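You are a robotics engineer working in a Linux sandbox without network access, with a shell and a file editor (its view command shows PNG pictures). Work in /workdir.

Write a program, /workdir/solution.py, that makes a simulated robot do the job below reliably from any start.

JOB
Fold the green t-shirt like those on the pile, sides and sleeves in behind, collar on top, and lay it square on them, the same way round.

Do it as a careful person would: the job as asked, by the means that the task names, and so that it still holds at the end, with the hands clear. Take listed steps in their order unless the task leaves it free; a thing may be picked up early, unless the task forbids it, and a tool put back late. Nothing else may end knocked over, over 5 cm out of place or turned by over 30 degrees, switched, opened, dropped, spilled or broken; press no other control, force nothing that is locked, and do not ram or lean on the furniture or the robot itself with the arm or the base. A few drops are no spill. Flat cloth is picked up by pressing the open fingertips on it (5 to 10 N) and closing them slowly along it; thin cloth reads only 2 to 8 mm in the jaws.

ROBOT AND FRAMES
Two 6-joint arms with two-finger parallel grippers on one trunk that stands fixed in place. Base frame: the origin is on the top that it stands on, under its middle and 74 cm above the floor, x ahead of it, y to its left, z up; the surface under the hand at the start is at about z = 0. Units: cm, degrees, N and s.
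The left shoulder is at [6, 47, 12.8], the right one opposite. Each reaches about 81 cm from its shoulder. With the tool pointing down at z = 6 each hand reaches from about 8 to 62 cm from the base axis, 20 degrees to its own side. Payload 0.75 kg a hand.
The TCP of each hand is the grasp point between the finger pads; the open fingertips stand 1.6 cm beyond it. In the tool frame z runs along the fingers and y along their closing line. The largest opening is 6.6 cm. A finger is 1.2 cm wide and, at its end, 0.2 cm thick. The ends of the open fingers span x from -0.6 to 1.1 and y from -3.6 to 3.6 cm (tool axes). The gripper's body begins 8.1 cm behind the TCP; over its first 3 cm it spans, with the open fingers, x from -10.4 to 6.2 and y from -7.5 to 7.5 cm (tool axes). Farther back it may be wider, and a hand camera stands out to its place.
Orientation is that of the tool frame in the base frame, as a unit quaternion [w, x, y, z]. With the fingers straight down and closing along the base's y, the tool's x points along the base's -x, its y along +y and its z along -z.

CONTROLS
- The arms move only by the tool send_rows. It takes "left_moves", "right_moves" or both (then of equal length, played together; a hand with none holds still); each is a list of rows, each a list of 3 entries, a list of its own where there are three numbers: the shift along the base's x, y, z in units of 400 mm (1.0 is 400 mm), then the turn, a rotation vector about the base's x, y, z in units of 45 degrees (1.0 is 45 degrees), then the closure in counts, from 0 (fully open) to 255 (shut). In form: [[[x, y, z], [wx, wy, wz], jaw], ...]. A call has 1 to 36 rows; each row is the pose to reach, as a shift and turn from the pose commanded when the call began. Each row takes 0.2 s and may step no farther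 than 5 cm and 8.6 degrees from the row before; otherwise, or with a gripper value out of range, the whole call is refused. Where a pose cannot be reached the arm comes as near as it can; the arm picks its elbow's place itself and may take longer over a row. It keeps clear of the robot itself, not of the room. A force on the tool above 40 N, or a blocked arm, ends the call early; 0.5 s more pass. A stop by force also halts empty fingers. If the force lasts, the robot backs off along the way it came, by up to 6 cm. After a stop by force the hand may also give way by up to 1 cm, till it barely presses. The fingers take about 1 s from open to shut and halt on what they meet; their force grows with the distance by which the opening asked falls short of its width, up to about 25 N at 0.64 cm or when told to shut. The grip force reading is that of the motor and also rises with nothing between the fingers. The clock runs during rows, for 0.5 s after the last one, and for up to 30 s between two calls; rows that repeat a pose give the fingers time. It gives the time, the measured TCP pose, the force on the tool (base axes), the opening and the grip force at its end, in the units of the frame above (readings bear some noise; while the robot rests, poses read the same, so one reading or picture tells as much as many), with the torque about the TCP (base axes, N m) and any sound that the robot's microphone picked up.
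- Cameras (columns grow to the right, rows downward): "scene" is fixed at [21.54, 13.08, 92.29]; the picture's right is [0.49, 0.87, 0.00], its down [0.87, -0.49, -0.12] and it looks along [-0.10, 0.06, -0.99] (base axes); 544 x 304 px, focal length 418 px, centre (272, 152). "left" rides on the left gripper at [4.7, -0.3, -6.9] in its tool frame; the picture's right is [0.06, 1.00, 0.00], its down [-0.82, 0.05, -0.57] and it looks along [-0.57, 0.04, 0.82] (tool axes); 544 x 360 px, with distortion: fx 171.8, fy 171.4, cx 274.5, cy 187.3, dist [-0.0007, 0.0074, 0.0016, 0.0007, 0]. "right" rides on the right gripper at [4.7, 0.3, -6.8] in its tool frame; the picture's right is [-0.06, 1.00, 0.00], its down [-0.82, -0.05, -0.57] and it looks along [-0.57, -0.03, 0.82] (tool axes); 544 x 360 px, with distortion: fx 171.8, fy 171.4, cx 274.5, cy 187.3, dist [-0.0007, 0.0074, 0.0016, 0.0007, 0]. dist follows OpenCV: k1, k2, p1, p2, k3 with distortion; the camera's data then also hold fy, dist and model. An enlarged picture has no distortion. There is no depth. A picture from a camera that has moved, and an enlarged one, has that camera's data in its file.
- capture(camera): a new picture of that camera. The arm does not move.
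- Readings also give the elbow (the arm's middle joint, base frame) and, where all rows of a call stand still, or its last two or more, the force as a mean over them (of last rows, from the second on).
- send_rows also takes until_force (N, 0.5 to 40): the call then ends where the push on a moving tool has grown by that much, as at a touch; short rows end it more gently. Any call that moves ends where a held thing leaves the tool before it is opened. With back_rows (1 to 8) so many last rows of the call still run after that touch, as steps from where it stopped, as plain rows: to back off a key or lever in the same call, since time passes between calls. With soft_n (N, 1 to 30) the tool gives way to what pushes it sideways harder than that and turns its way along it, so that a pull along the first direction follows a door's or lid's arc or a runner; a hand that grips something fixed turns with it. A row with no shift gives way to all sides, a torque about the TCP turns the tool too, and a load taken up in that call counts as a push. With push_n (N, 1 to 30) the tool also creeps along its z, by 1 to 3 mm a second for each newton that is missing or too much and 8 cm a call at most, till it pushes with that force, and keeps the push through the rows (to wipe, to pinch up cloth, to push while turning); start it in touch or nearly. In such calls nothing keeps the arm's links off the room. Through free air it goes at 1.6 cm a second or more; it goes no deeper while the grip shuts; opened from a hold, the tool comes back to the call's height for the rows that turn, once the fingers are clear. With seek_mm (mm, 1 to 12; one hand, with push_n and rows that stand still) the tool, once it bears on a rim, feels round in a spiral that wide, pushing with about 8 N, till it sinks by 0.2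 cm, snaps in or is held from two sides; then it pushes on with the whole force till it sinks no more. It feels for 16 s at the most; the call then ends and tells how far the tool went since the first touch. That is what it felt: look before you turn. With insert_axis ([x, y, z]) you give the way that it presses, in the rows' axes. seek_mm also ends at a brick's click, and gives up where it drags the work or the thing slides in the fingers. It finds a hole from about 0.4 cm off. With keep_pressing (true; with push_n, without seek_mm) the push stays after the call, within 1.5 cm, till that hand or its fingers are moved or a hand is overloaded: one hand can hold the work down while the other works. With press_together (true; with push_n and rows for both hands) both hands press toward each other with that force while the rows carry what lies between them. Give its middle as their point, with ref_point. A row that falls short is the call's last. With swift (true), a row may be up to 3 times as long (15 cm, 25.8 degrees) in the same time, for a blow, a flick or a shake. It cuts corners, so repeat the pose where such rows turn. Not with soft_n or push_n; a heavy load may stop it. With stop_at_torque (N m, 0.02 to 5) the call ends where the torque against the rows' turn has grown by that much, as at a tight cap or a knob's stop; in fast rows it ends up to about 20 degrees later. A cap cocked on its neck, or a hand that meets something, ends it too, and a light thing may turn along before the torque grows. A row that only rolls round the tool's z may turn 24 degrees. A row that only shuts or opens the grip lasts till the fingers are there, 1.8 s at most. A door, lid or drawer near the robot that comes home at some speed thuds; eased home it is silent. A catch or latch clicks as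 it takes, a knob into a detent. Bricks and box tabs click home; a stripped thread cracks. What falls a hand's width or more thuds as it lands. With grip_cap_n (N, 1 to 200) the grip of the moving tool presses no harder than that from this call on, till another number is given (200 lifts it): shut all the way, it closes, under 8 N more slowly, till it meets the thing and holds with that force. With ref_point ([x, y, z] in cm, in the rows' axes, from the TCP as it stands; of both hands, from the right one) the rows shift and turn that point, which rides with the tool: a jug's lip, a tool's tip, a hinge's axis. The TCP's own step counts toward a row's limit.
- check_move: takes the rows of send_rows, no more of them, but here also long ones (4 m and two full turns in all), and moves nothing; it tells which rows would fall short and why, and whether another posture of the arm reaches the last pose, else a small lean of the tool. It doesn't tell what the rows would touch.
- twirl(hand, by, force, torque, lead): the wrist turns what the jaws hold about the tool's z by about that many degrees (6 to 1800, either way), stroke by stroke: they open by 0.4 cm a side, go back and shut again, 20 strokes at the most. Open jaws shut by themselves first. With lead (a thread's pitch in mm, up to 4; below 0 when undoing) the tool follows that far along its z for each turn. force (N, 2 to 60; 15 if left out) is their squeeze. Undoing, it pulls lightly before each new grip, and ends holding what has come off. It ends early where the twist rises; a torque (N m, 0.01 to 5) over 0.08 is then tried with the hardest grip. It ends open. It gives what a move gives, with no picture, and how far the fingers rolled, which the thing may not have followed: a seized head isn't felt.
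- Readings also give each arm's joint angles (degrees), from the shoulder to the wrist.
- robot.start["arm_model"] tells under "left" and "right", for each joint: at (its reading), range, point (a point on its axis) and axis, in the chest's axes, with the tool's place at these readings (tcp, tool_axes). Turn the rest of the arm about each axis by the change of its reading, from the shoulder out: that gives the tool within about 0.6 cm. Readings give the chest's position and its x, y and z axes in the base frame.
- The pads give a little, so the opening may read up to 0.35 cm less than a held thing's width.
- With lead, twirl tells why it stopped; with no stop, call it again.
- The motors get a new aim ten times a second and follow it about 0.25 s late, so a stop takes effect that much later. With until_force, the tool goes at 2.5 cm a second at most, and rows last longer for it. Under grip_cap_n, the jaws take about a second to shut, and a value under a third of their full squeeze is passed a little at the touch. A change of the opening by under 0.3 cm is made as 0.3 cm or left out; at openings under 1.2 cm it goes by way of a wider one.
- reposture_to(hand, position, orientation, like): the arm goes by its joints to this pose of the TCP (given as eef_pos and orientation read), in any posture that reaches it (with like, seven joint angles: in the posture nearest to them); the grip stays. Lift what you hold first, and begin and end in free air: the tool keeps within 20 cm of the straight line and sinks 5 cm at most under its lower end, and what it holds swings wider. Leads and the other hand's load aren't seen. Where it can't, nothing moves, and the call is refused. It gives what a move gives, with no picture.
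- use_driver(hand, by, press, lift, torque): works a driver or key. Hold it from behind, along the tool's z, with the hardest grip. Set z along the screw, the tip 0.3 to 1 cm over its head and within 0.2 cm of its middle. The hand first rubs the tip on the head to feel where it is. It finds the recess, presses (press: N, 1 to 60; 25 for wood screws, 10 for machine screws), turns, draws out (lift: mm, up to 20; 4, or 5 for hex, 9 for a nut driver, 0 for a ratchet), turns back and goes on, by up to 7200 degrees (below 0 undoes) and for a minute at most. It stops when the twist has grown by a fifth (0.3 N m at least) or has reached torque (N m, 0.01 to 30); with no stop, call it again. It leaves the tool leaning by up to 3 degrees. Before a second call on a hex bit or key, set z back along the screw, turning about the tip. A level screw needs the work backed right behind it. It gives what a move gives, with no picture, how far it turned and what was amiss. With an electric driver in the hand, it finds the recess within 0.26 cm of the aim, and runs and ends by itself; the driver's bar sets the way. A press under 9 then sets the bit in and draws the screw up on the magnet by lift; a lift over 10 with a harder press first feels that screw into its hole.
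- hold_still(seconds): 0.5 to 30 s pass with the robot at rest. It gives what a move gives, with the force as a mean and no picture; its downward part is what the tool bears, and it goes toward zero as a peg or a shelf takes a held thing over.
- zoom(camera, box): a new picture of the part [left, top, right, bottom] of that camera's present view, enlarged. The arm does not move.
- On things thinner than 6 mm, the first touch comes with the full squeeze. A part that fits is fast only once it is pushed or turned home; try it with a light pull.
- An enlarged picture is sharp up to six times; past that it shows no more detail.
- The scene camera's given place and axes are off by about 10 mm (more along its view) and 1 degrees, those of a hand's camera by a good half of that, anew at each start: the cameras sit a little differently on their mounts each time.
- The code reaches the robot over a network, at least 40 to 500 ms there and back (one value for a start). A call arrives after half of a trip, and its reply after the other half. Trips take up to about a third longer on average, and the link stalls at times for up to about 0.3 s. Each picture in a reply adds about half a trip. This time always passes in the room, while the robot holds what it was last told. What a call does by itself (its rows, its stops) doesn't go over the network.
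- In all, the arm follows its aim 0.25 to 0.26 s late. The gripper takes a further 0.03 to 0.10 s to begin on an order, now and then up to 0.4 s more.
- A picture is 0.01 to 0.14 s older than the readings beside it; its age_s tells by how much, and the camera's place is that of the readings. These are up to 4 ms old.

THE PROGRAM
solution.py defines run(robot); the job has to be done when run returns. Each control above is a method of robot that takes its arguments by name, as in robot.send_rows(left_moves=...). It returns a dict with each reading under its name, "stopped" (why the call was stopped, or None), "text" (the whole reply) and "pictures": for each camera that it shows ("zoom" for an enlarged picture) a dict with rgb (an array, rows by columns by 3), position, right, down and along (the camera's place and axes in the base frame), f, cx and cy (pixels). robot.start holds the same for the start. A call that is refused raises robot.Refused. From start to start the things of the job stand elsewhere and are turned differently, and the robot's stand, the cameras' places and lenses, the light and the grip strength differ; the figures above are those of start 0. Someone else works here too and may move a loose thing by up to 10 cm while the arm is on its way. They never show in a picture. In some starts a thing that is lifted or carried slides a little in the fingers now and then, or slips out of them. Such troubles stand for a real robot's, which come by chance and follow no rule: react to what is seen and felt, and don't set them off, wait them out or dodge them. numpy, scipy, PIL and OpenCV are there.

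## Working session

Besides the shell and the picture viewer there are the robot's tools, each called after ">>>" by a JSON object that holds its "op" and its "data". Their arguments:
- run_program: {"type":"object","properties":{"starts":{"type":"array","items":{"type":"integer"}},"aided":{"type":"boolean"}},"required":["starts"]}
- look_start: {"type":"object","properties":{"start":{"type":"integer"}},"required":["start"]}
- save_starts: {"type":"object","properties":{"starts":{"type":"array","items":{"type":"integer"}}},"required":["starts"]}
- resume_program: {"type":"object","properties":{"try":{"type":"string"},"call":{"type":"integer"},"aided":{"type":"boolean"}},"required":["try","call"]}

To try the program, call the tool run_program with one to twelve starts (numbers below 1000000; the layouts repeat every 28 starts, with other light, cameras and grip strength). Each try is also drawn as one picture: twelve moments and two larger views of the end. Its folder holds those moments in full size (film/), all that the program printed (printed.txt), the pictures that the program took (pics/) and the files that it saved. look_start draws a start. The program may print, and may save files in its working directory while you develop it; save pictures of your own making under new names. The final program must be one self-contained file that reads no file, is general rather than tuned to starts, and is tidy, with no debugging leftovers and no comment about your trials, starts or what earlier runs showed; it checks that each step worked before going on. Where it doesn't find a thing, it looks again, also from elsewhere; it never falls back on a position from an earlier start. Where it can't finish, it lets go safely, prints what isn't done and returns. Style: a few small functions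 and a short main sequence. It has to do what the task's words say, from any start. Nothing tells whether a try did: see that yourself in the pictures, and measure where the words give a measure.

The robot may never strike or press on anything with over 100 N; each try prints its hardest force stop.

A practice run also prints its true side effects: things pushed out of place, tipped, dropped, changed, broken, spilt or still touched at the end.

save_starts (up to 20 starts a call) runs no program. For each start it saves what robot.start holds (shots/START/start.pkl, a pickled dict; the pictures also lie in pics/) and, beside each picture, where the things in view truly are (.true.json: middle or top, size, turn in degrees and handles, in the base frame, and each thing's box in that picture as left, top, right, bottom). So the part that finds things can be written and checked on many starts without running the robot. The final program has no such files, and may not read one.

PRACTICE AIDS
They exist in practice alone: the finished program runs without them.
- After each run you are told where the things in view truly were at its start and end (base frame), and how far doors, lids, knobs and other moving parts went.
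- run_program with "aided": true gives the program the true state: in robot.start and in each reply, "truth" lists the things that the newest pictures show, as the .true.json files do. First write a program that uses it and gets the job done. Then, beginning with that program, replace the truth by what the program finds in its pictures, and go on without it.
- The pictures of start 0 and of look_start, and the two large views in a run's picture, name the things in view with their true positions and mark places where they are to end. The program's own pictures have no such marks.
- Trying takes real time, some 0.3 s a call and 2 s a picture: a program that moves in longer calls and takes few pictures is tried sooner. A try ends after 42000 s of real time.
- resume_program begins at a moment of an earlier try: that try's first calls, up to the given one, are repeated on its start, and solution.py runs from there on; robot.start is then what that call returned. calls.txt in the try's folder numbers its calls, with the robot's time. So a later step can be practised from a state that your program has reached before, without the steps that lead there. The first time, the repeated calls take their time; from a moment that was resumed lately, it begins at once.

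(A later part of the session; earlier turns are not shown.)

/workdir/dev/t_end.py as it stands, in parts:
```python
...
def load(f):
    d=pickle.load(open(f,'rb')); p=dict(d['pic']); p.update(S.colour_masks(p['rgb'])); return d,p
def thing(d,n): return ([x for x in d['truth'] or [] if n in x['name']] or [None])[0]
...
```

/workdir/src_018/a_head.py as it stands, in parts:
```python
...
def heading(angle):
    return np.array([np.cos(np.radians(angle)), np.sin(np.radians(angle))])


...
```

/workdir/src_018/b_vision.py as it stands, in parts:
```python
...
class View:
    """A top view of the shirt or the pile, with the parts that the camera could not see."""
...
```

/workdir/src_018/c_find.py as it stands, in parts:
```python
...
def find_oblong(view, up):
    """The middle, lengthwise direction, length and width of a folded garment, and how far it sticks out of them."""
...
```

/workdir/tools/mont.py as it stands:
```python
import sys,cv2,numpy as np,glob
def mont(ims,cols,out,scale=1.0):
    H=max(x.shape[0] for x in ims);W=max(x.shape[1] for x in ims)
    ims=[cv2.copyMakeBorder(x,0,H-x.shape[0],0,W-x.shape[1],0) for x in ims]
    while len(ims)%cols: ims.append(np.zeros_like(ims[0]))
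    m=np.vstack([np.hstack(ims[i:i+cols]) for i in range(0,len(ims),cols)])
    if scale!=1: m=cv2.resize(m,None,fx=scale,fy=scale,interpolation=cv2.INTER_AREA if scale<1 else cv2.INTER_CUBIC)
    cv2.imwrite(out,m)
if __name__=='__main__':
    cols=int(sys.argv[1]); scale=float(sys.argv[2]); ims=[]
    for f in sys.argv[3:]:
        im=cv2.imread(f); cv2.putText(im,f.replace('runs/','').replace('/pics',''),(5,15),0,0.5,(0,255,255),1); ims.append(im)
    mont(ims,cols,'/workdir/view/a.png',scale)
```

View /workdir/view/a.png

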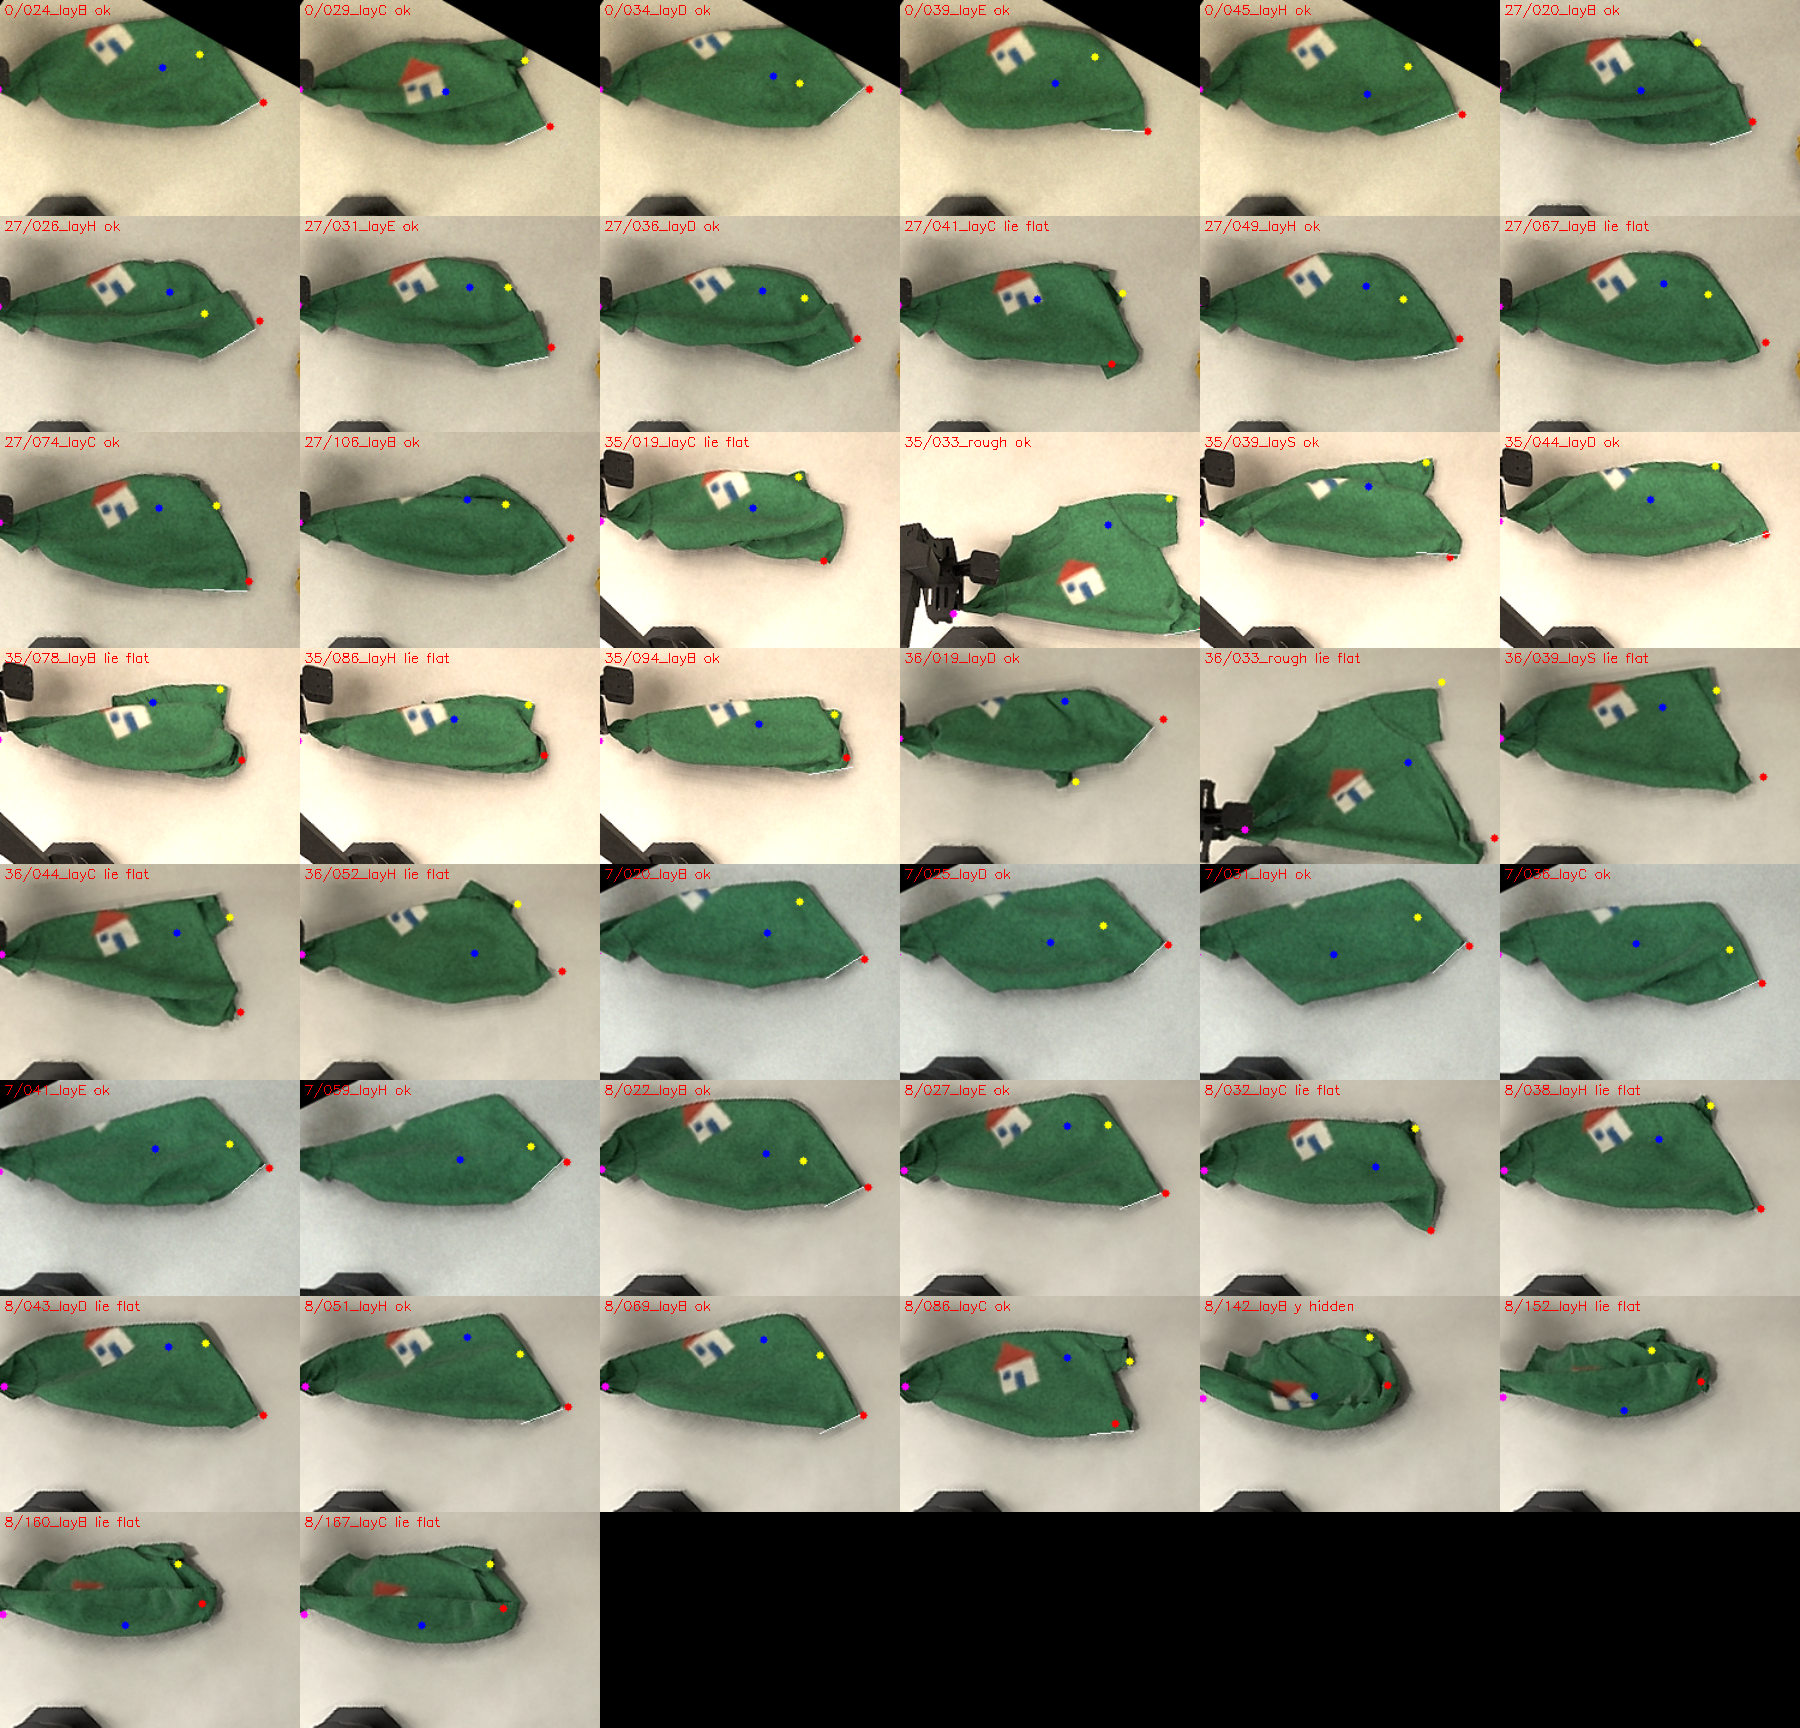

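View /workdir/view/b.png

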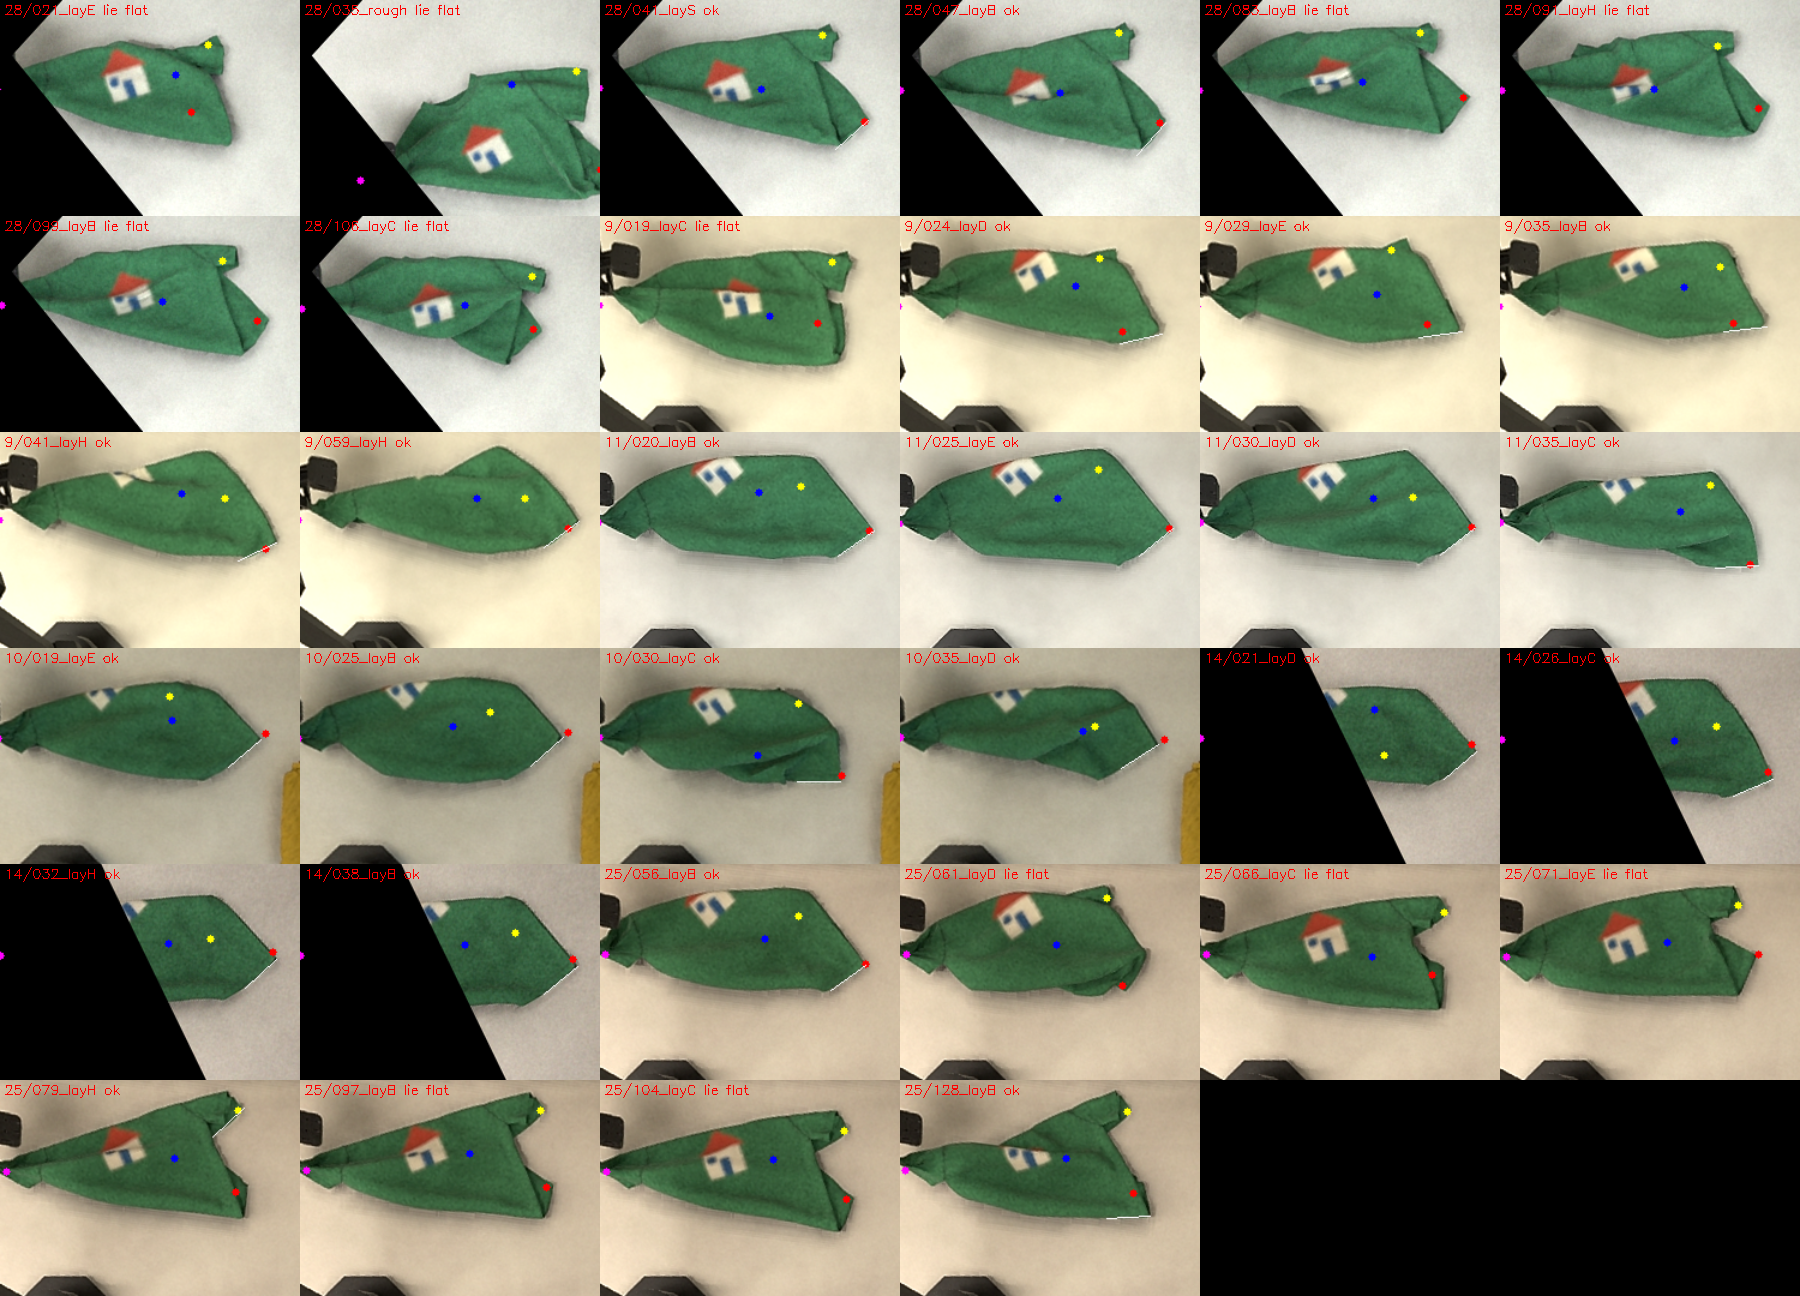

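```bash
cd /workdir; cat dev/t_end.py | head -50; python3 dev/t_end.py view/a.png 4 end runs/018_start{0,7,27,36,9,11,10,14}; grep -n -c check runs/018_start25/log.txt; sed -n 1,60p runs/018_start25/log.txt | cut -c1-150 | grep -v own= | head -40
```

```text
"""t_end.py out cols stage run_dirs...: top views of a stage in the true frame of the pile"""
import sys,pickle,glob,cv2,numpy as np,importlib.util
sys.path.insert(0,'/workdir/tools')
from mont import mont
spec=importlib.util.spec_from_file_location('s','/tmp/dev_build.py'); S=importlib.util.module_from_spec(spec); spec.loader.exec_module(S)
def load(f):
    d=pickle.load(open(f,'rb')); p=dict(d['pic']); p.update(S.colour_masks(p['rgb'])); return d,p
def thing(d,n): return ([x for x in d['truth'] or [] if n in x['name']] or [None])[0]
ims=[]; K=int(__import__('os').environ.get('K',10)); H=19
for r in sys.argv[4:]:
    first=sorted(glob.glob(r+'/*_scene.pkl'))[0]
    d0,p0=load(first); y0=thing(d0,'yellow')
    try: v=S.View(p0,'pile',3.5); off=S.find_oblong(v,S.heading(y0['yaw']+90)).middle-y0['centre'][:2]
    except Exception as e: off=np.zeros(2)
    for st in sys.argv[3].split(','):
      for f in sorted(glob.glob(f'{r}/*_{st}_scene.pkl'))[-1:]:
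        d,p=load(f); y=thing(d,'yellow') or y0; g=thing(d,'green')
        c=np.array(y['centre'][:2]); up=S.heading(y['yaw']+90); lf=S.left_of(up)
        a,b=np.mgrid[H:-H:2*H*K*1j,H:-H:2*H*K*1j]
        pts=np.dstack([c+off+a[...,None]*up+b[...,None]*lf,np.full(a.shape,4.6)])
        u,w=S.project(p,pts); im=cv2.remap(np.ascontiguousarray(p['rgb'][...,::-1]),u.astype(np.float32),w.astype(np.float32),cv2.INTER_CUBIC)
        im=np.clip(im*(190/np.percentile(p['rgb'],90))*1.25,0,255).astype(np.uint8)
        loc=lambda q:np.array([(np.array(q[:2])-c)@up,(np.array(q[:2])-c)@lf])
        px=lambda l:(int((H-l[1])*K),int((H-l[0])*K))
        cv2.rectangle(im,px((12.2,10.75)),px((-12.2,-10.75)),(255,255,255),1)
        name=r.split('runs/')[-1].replace('_start','/')+' '+st
        if g:
            for q in g['corners']+[g['neck']]: cv2.circle(im,px(loc(q)),3,(0,0,255),-1)
            for q in g['own_corners']: cv2.circle(im,px(loc(q)),3,(255,0,0),-1)
            print(name,'corners',[loc(q).round(1).tolist() for q in g['corners']],'neck',loc(g['neck']).round(1),'top',g['top_z'],'pile moved',np.round(c-y0['centre'][:2],1),y['yaw']-y0['yaw'])
        cv2.putText(im,name,(4,14),0,.5,(0,0,255),1); ims.append(im)
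mont(ims,int(sys.argv[2]),sys.argv[1])
018/0 end corners [[-11.0, 10.5], [-12.6, -8.7], [8.3, -13.9], [11.1, 9.5]] neck [11.4 -2.8] top 7.3 pile moved [0. 0.] 1.0
018/7 end corners [[-12.5, 9.4], [-12.6, -9.8], [8.2, -13.0], [7.8, 12.2]] neck [10.2  0.1] top 7.8 pile moved [ 0.  -0.1] 2.0
018/27 end corners [[10.2, 10.3], [-12.3, 8.9], [-12.6, -9.9], [8.8, -13.8]] neck [11.6 -1. ] top 7.6 pile moved [0. 0.] 0.0
018/36 end corners [[-10.3, 8.3], [-9.9, -10.2], [11.3, -14.3], [11.9, 10.6]] neck [12.7 -1.1] top 7.8 pile moved [-2.7 -0.1] -8.0
018/9 end corners [[-11.9, 9.3], [-11.4, -10.1], [9.6, -11.7], [11.3, 10.1]] neck [11.9 -0.4] top 7.7 pile moved [-0.1  0. ] 0.0
018/11 end corners [[11.1, 8.3], [-11.0, 9.4], [-13.3, -9.2], [8.1, -14.8]] neck [11.5 -1.6] top 7.6 pile moved [0.2 0.1] 0.0
44
START 25 {'LAYS': 'BDCE'}
#1 park rows=8 t=2.2 real=7/7 | l [30.0, 52.0, 22.0, -50.0, 0.0, 0.0] err=[0.0, 0.0, 0.2, 0.2, -0.9, -0.8] F=[2.0, 0.8, 1.8] w=6.6 | r [40.0, -47.0, 1
#2 cap left t=None real=2/9
#3 cap right t=None real=2/11
#4 cap scene t=None real=2/13
#5 foldlengthwise.park rows=2 t=4.0 real=4/16 | r [40.0, -47.0, 18.0, 0.0, 0.0, 0.0] err=[-0.0, 0.0, 0.1, -0.1, 0.2, -0.0] F=[0.5, -0.2, 1.1] w=6.6
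#6 cap scene t=None real=2/18
#7 check t=None real=1/19
    !! left hand would fall short: row 5 (row 5: the arm would meet the robot's body; short by 1.5 cm and 0.0 degrees; no clear posture reaches the la
#8 check t=None real=1/20
    !! left hand would fall short: row 5 (row 5: the arm would meet the robot's body; short by 1.6 cm and 0.0 degrees; no clear posture reaches the la
#9 check t=None real=1/21
    !! left hand would fall short: row 5 (row 5: the arm would meet the robot's body; short by 1.2 cm and 0.0 degrees; no clear posture reaches the la
#10 check t=None real=1/21
    !! left hand would fall short: row 5 (row 5: the arm would meet the robot's body; short by 1.5 cm and 0.0 degrees; no clear posture reaches the la
#11 check t=None real=1/22
    !! left hand would fall short: row 5 (row 5: the arm would meet the robot's body; short by 1.0 cm and 0.0 degrees; no clear posture reaches the la
#12 check t=None real=1/23
    !! left hand would fall short: row 5 (row 5: the arm would meet the robot's body; short by 1.0 cm and 0.0 degrees; no clear posture reaches the la
#13 check t=None real=1/24
    !! left hand would fall short: row 5 (row 5: the arm would meet the robot's body; short by 0.5 cm and 0.0 degrees; no clear posture reaches the la
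#14 check t=None real=1/25
    !! left hand would fall short: row 5 (row 5: the arm would meet the robot's body; short by 1.5 cm and 0.0 degrees; no clear posture reaches the la
#15 check t=None real=1/26
    !! left hand would fall short: row 5 (row 5: the arm would meet the robot's body; short by 0.5 cm and 0.0 degrees; no clear posture reaches the la
#16 check t=None real=1/26
    !! left hand would fall short: row 5 (row 5: the arm would meet the robot's body; short by 0.9 cm and 0.0 degrees; no clear posture reaches the la
#17 check t=None real=1/27
    !! left hand would fall short: row 5 (row 5: the arm would meet the robot's body; short by 0.4 cm and 0.0 degrees; no clear posture reaches the la
#18 check t=None real=1/28
    !! left hand would fall short: row 5 (row 5: the arm would meet the robot's body; short by 1.6 cm and 0.0 degrees; no clear posture reaches the la
#19 check t=None real=1/29
#20 pinch.lineup rows=14 t=9.9 real=11/40 | l [1.1, 10.5, 7.2, 15.1, -19.3, -5.2] err=[0.1, 0.0, 0.2, -0.3, 0.9, 1.1] F=[0.4, -0.6, 1.3] w=6.6
#21 cap left t=None real=2/42
REG left 7 [0.5 1.6] 1.0
#22 check t=None real=1/43
    !! left hand would fall short: row 1, 2 (row 1: the arm would meet the robot's body; short by 1.4 cm and 2.0 degrees; no clear posture reaches the
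#23 check t=None real=1/44
    !! left hand would fall short: row 1, 2 (row 1: the arm would meet the robot's body; short by 1.3 cm and 1.0 degrees; no clear posture reaches the
#24 check t=None real=1/45Traceback (most recent call last):
  File "/workdir/dev/t_end.py", line 30, in <module>
    print(name,'corners',[loc(q).round(1).tolist() for q in g['corners']],'neck',loc(g['neck']).round(1),'top',g['top_z'],'pile moved',np.round(c-y0['centre'][:2],1),y['yaw']-y0['yaw'])
                                                                                                                                                  ~~^^^^^^^^^^
TypeError: 'NoneType' object is not subscriptable
```

View /workdir/view/a.png

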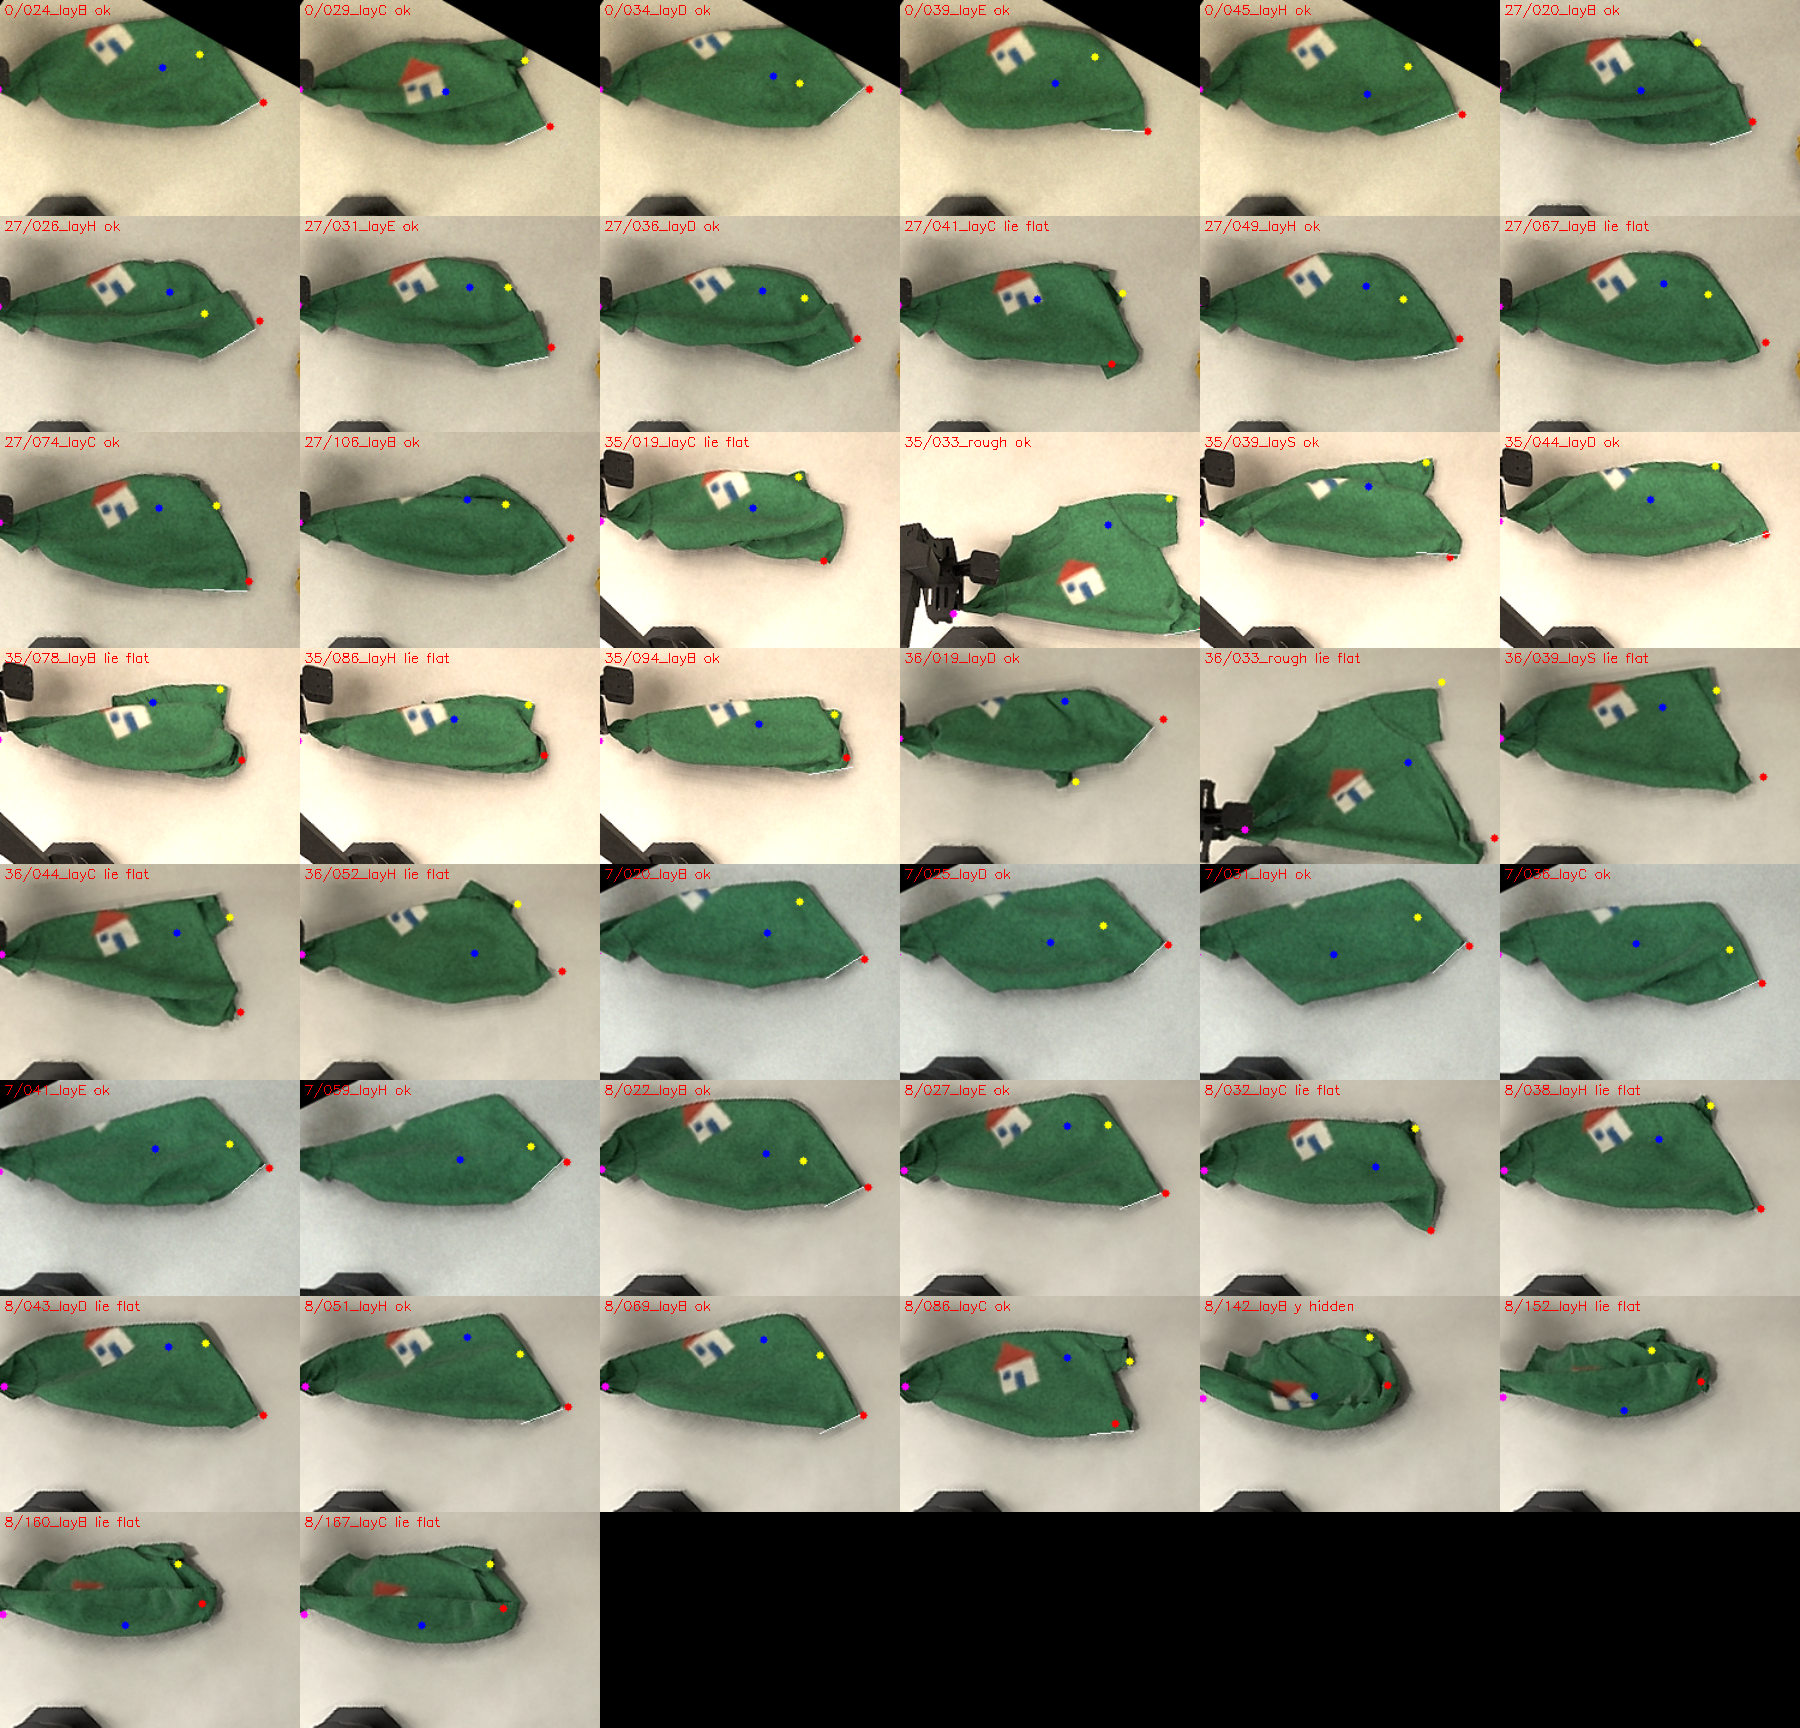

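```bash
cd /workdir; python3 - <<'EOF'
s=open('dev/t_end.py').read()
s=s.replace("d,p=load(f); y=thing(d,'yellow') or y0; g=thing(d,'green')","d,p=load(f); y=thing(d,'yellow') or y0; g=thing(d,'green')\n        if y0 is None: y0=y; off=S.find_oblong(S.View(p0,'pile',3.5),S.heading(y0['yaw']+90)).middle-y0['centre'][:2]")
open('dev/t_end.py','w').write(s)
EOF
python3 dev/t_end.py view/c.png 4 end runs/018_start{0,7,27,36,9,11,10,14}
```

```text
018/0 end corners [[-11.0, 10.5], [-12.6, -8.7], [8.3, -13.9], [11.1, 9.5]] neck [11.4 -2.8] top 7.3 pile moved [0. 0.] 1.0
018/7 end corners [[-12.5, 9.4], [-12.6, -9.8], [8.2, -13.0], [7.8, 12.2]] neck [10.2  0.1] top 7.8 pile moved [ 0.  -0.1] 2.0
018/27 end corners [[10.2, 10.3], [-12.3, 8.9], [-12.6, -9.9], [8.8, -13.8]] neck [11.6 -1. ] top 7.6 pile moved [0. 0.] 0.0
018/36 end corners [[-10.3, 8.3], [-9.9, -10.2], [11.3, -14.3], [11.9, 10.6]] neck [12.7 -1.1] top 7.8 pile moved [-2.7 -0.1] -8.0
018/9 end corners [[-11.9, 9.3], [-11.4, -10.1], [9.6, -11.7], [11.3, 10.1]] neck [11.9 -0.4] top 7.7 pile moved [-0.1  0. ] 0.0
018/11 end corners [[11.1, 8.3], [-11.0, 9.4], [-13.3, -9.2], [8.1, -14.8]] neck [11.5 -1.6] top 7.6 pile moved [0.2 0.1] 0.0
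018/10 end corners [[-10.7, 9.8], [-12.6, -8.3], [8.4, -12.3], [8.9, 10.8]] neck [11.3 -3.3] top 7.4 pile moved [0. 0.] 0.0
018/14 end corners [[-15.4, 7.1], [-12.1, -11.1], [10.3, -10.7], [5.4, 14.4]] neck [10.1  3.4] top 7.7 pile moved [ 0.  -0.8] -8.0
```

View /workdir/view/c.png

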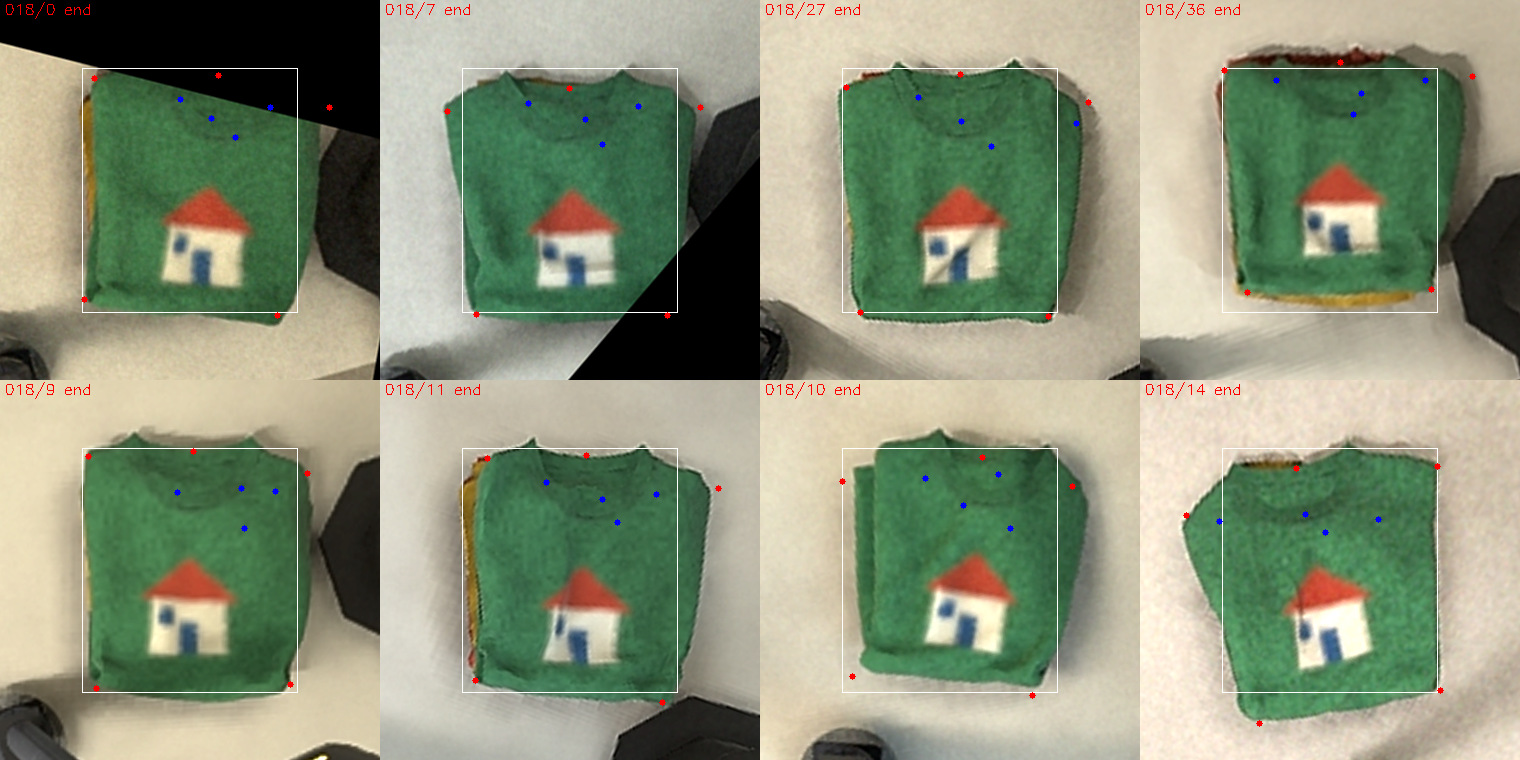

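```bash
cd /workdir; cat dev/t_track.py; python3 dev/t_track.py flipped,front,edge,ride,placed runs/018_start{0,7,27,36,9,11,10,14}; cat dev/t_seq.py | head -30
```

```text
import sys,pickle,glob,numpy as np,importlib.util
spec=importlib.util.spec_from_file_location('s','/tmp/dev_build.py'); S=importlib.util.module_from_spec(spec); spec.loader.exec_module(S)
def thing(d,n): return ([x for x in d['truth'] or [] if n in x['name']] or [None])[0]
for r in sys.argv[2:]:
    d0=pickle.load(open(sorted(glob.glob(r+'/*_scene.pkl'))[0],'rb')); y=thing(d0,'yellow')
    c=np.array(y['centre'][:2]); up=S.heading(y['yaw']+90); lf=S.left_of(up)
    loc=lambda q:np.round([(np.array(q[:2])-c)@up,(np.array(q[:2])-c)@lf,q[2]],1).tolist()
    print(r,c,y['yaw']+90)
    for st in sys.argv[1].split(','):
      for f in sorted(glob.glob(f'{r}/*_{st}_scene.pkl')):
        d=pickle.load(open(f,'rb')); g=thing(d,'green')
        L,R=(loc(S.read_pose(d['reading'],h)[:3]) for h in S.HANDS)
        print(f'  {st:8s} L',L,'R',R,'neck',loc(g['neck']),'hem',loc(g['own_corners'][0]),loc(g['own_corners'][1]))
runs/018_start0 [ 13.8 -23.4] -16.0
  flipped  L [4.1, 47.6, 14.7] R [10.3, 35.8, 12.4] neck [17.8, 49.9, 0.2] hem [8.4, 47.5, 0.1] [10.6, 39.9, 0.2]
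  front    L [13.7, 5.2, 13.8] R [13.6, -7.7, 14.0] neck [24.9, 3.1, 0.2] hem [15.1, 4.2, 0.1] [14.7, -2.2, 0.2]
  edge     L [6.5, 5.2, 18.7] R [5.7, -7.8, 18.5] neck [17.8, -1.5, 0.2] hem [14.0, 1.9, 0.6] [15.1, -6.9, 1.1]
  ride     L [-3.0, 6.1, 15.5] R [-3.9, -7.2, 15.2] neck [12.7, -2.2, 3.1] hem [10.5, 1.4, 5.0] [10.2, -7.4, 5.1]
  placed   L [-10.3, 6.8, 6.1] R [-11.1, -6.5, 5.4] neck [11.4, -2.7, 4.3] hem [8.9, 1.1, 5.1] [8.2, -7.9, 5.4]
runs/018_start7 [ 14.2 -24.4] -25.0
  flipped  L [-3.8, 48.8, 16.1] R [3.0, 38.2, 14.9] neck [8.8, 52.5, 0.2] hem [0.6, 49.7, 0.1] [5.0, 45.0, 0.1]
  front    L [13.3, 5.6, 14.7] R [13.9, -7.2, 14.5] neck [24.1, 4.5, 0.2] hem [14.8, 6.6, 0.2] [19.4, 0.3, 0.1]
  edge     L [6.4, 5.4, 20.0] R [5.8, -7.7, 19.6] neck [16.4, -0.6, 0.2] hem [14.3, 3.6, 0.7] [13.7, -6.3, 1.3]
  ride     L [-3.9, 5.9, 13.9] R [-3.7, -7.3, 15.7] neck [13.1, -0.9, 2.7] hem [12.2, 2.8, 4.6] [11.6, -7.8, 4.4]
  placed   L [-11.2, 6.0, 6.2] R [-11.1, -7.1, 5.4] neck [10.0, 0.0, 4.4] hem [8.6, 4.1, 5.1] [8.2, -6.9, 5.3]
runs/018_start27 [ 22.2 -13.9] 20.0
  flipped  L [21.0, 29.6, 15.0] R [17.6, 18.2, 12.2] neck [32.8, 22.1, 0.2] hem [26.0, 27.7, 0.2] [22.8, 18.0, 0.2]
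  front    L [15.0, 7.6, 13.6] R [15.5, -4.6, 13.3] neck [27.3, 4.2, 0.2] hem [18.9, 6.3, 0.2] [18.6, -3.5, 0.2]
  edge     L [7.0, 6.7, 18.8] R [7.7, -4.8, 18.8] neck [18.1, -0.7, 0.2] hem [14.6, 3.7, 0.4] [12.9, -11.6, 1.0]
  ride     L [-2.5, 6.7, 15.3] R [-2.5, -5.4, 15.5] neck [12.9, -0.8, 2.4] hem [11.4, 3.2, 4.8] [8.3, -12.5, 1.5]
  placed   L [-9.9, 6.4, 5.7] R [-9.9, -5.4, 5.3] neck [11.6, -1.0, 4.3] hem [9.1, 3.2, 5.0] [6.6, -12.7, 1.7]
runs/018_start36 [ 20.5 -24.1] -3.0
  flipped  L [9.0, 46.0, 16.0] R [10.3, 33.9, 13.4] neck [23.0, 43.4, 0.2] hem [13.7, 46.9, 0.1] [17.6, 37.6, 0.1]
  front    L [14.0, 5.7, 14.6] R [14.3, -6.1, 14.9] neck [26.0, 1.6, 0.2] hem [17.2, 9.1, 0.1] [19.6, -2.7, 0.1]
  edge     L [6.6, 5.0, 20.1] R [6.6, -6.6, 20.1] neck [16.1, -3.3, 0.2] hem [15.2, 4.6, 1.7] [12.6, -10.1, 1.8]
  ride     L [-3.3, 5.7, 14.7] R [-3.4, -6.5, 15.3] neck [12.8, -3.1, 1.7] hem [12.1, 3.3, 3.9] [9.1, -11.1, 2.5]
  placed   L [-10.4, 5.8, 6.0] R [-10.6, -6.3, 5.3] neck [9.9, -3.1, 3.2] hem [8.9, 3.6, 5.6] [6.8, -11.3, 4.9]
runs/018_start9 [ 11.1 -21.7] -19.0
  flipped  L [5.1, 46.6, 16.1] R [10.9, 36.0, 13.6] neck [18.0, 51.6, 0.2] hem [11.3, 48.3, 0.2] [12.4, 42.4, 0.1]
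  front    L [14.1, 6.4, 14.5] R [14.4, -5.7, 14.4] neck [26.5, 3.8, 0.2] hem [19.6, 4.5, 0.3] [17.6, -0.5, 0.1]
  edge     L [6.9, 5.8, 20.5] R [6.4, -6.2, 19.5] neck [16.8, 0.1, 0.2] hem [13.6, 1.7, 2.6] [13.2, -7.2, 2.1]
  ride     L [-3.3, 6.5, 15.3] R [-3.1, -5.6, 14.8] neck [13.1, 0.2, 1.6] hem [10.4, 1.6, 5.2] [11.1, -8.0, 4.5]
  placed   L [-10.5, 6.6, 5.3] R [-10.6, -5.7, 5.5] neck [11.8, -0.4, 4.3] hem [7.6, 1.2, 5.3] [7.7, -8.6, 4.9]
runs/018_start11 [ 24.3 -25.6] 16.0
  flipped  L [20.3, 43.4, 15.3] R [17.3, 30.3, 12.6] neck [32.9, 37.1, 0.2] hem [23.2, 42.0, 0.2] [19.6, 33.2, 0.1]
  front    L [13.9, 6.9, 13.6] R [14.3, -6.7, 12.7] neck [27.0, 6.3, 0.2] hem [15.9, 6.8, 0.2] [15.0, -1.8, 0.2]
  edge     L [6.0, 5.9, 19.4] R [6.6, -7.0, 19.0] neck [17.7, 0.9, 0.2] hem [14.0, 4.4, 1.4] [14.2, -6.3, 1.3]
  ride     L [-3.4, 6.2, 14.7] R [-3.4, -7.2, 15.4] neck [13.2, -1.7, 2.2] hem [11.3, 2.1, 4.9] [10.3, -8.3, 5.5]
  placed   L [-10.4, 6.0, 6.0] R [-10.8, -7.1, 5.3] neck [11.6, -1.7, 4.3] hem [8.9, 2.3, 5.0] [7.5, -8.6, 5.4]
"""t_seq.py out stages run_dirs...: top views (x up) of stages, one row a run"""
import sys,pickle,glob,cv2,numpy as np,importlib.util,os
sys.path.insert(0,'/workdir/tools')
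from mont import mont
spec=importlib.util.spec_from_file_location('s','/tmp/dev_build.py'); S=importlib.util.module_from_spec(spec); spec.loader.exec_module(S)
def thing(d,n): return ([x for x in d['truth'] or [] if n in x['name']] or [None])[0]
ims=[]; K=float(os.environ.get('K',5)); X0,X1,Y0,Y1=eval(os.environ.get('BOX','-6,62,-42,30')); stages=sys.argv[2].split(',')
for r in sys.argv[3:]:
    for st in stages:
        fs=sorted(glob.glob(f'{r}/*_{st}_scene.pkl'))
        if not fs: ims.append(np.zeros((int((X1-X0)*K),int((Y1-Y0)*K),3),np.uint8)); continue
        d=pickle.load(open(fs[-1],'rb')); p=d['pic']; g=thing(d,'green')
        a,b=np.mgrid[X1:X0:int((X1-X0)*K)*1j,Y1:Y0:int((Y1-Y0)*K)*1j]
        u,w=S.project(p,np.dstack([a,b,np.full(a.shape,1.)])); im=cv2.remap(np.ascontiguousarray(p['rgb'][...,::-1]),u.astype(np.float32),w.astype(np.float32),cv2.INTER_CUBIC)
        im=np.clip(im*(190/np.percentile(p['rgb'],90))*1.25,0,255).astype(np.uint8)
        px=lambda q:(int((Y1-q[1])*K),int((X1-q[0])*K))
        if g and not os.environ.get('PLAIN'):
            cv2.circle(im,px(g['neck']),2,(0,0,255),-1)
            for q,c in zip(g['own_corners'],[(255,0,0),(255,255,0),(0,255,255),(255,0,255)]): cv2.circle(im,px(q),2,c,-1)
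        cv2.putText(im,r.split('runs/')[-1].replace('_start','/')+' '+st,(4,14),0,.45,(0,0,255),1); ims.append(im)
mont(ims,int(os.environ.get('COLS',len(stages))),sys.argv[1])Traceback (most recent call last):
  File "/workdir/dev/t_track.py", line 6, in <module>
    c=np.array(y['centre'][:2]); up=S.heading(y['yaw']+90); lf=S.left_of(up)
               ~^^^^^^^^^^
TypeError: 'NoneType' object is not subscriptable
```

```bash
cd /workdir; K=6 BOX=-2,54,-44,14 python3 dev/t_seq.py view/a.png front,edge,ride,placed,end runs/018_start{7,27,9,11}
```

```text
(no output)
```

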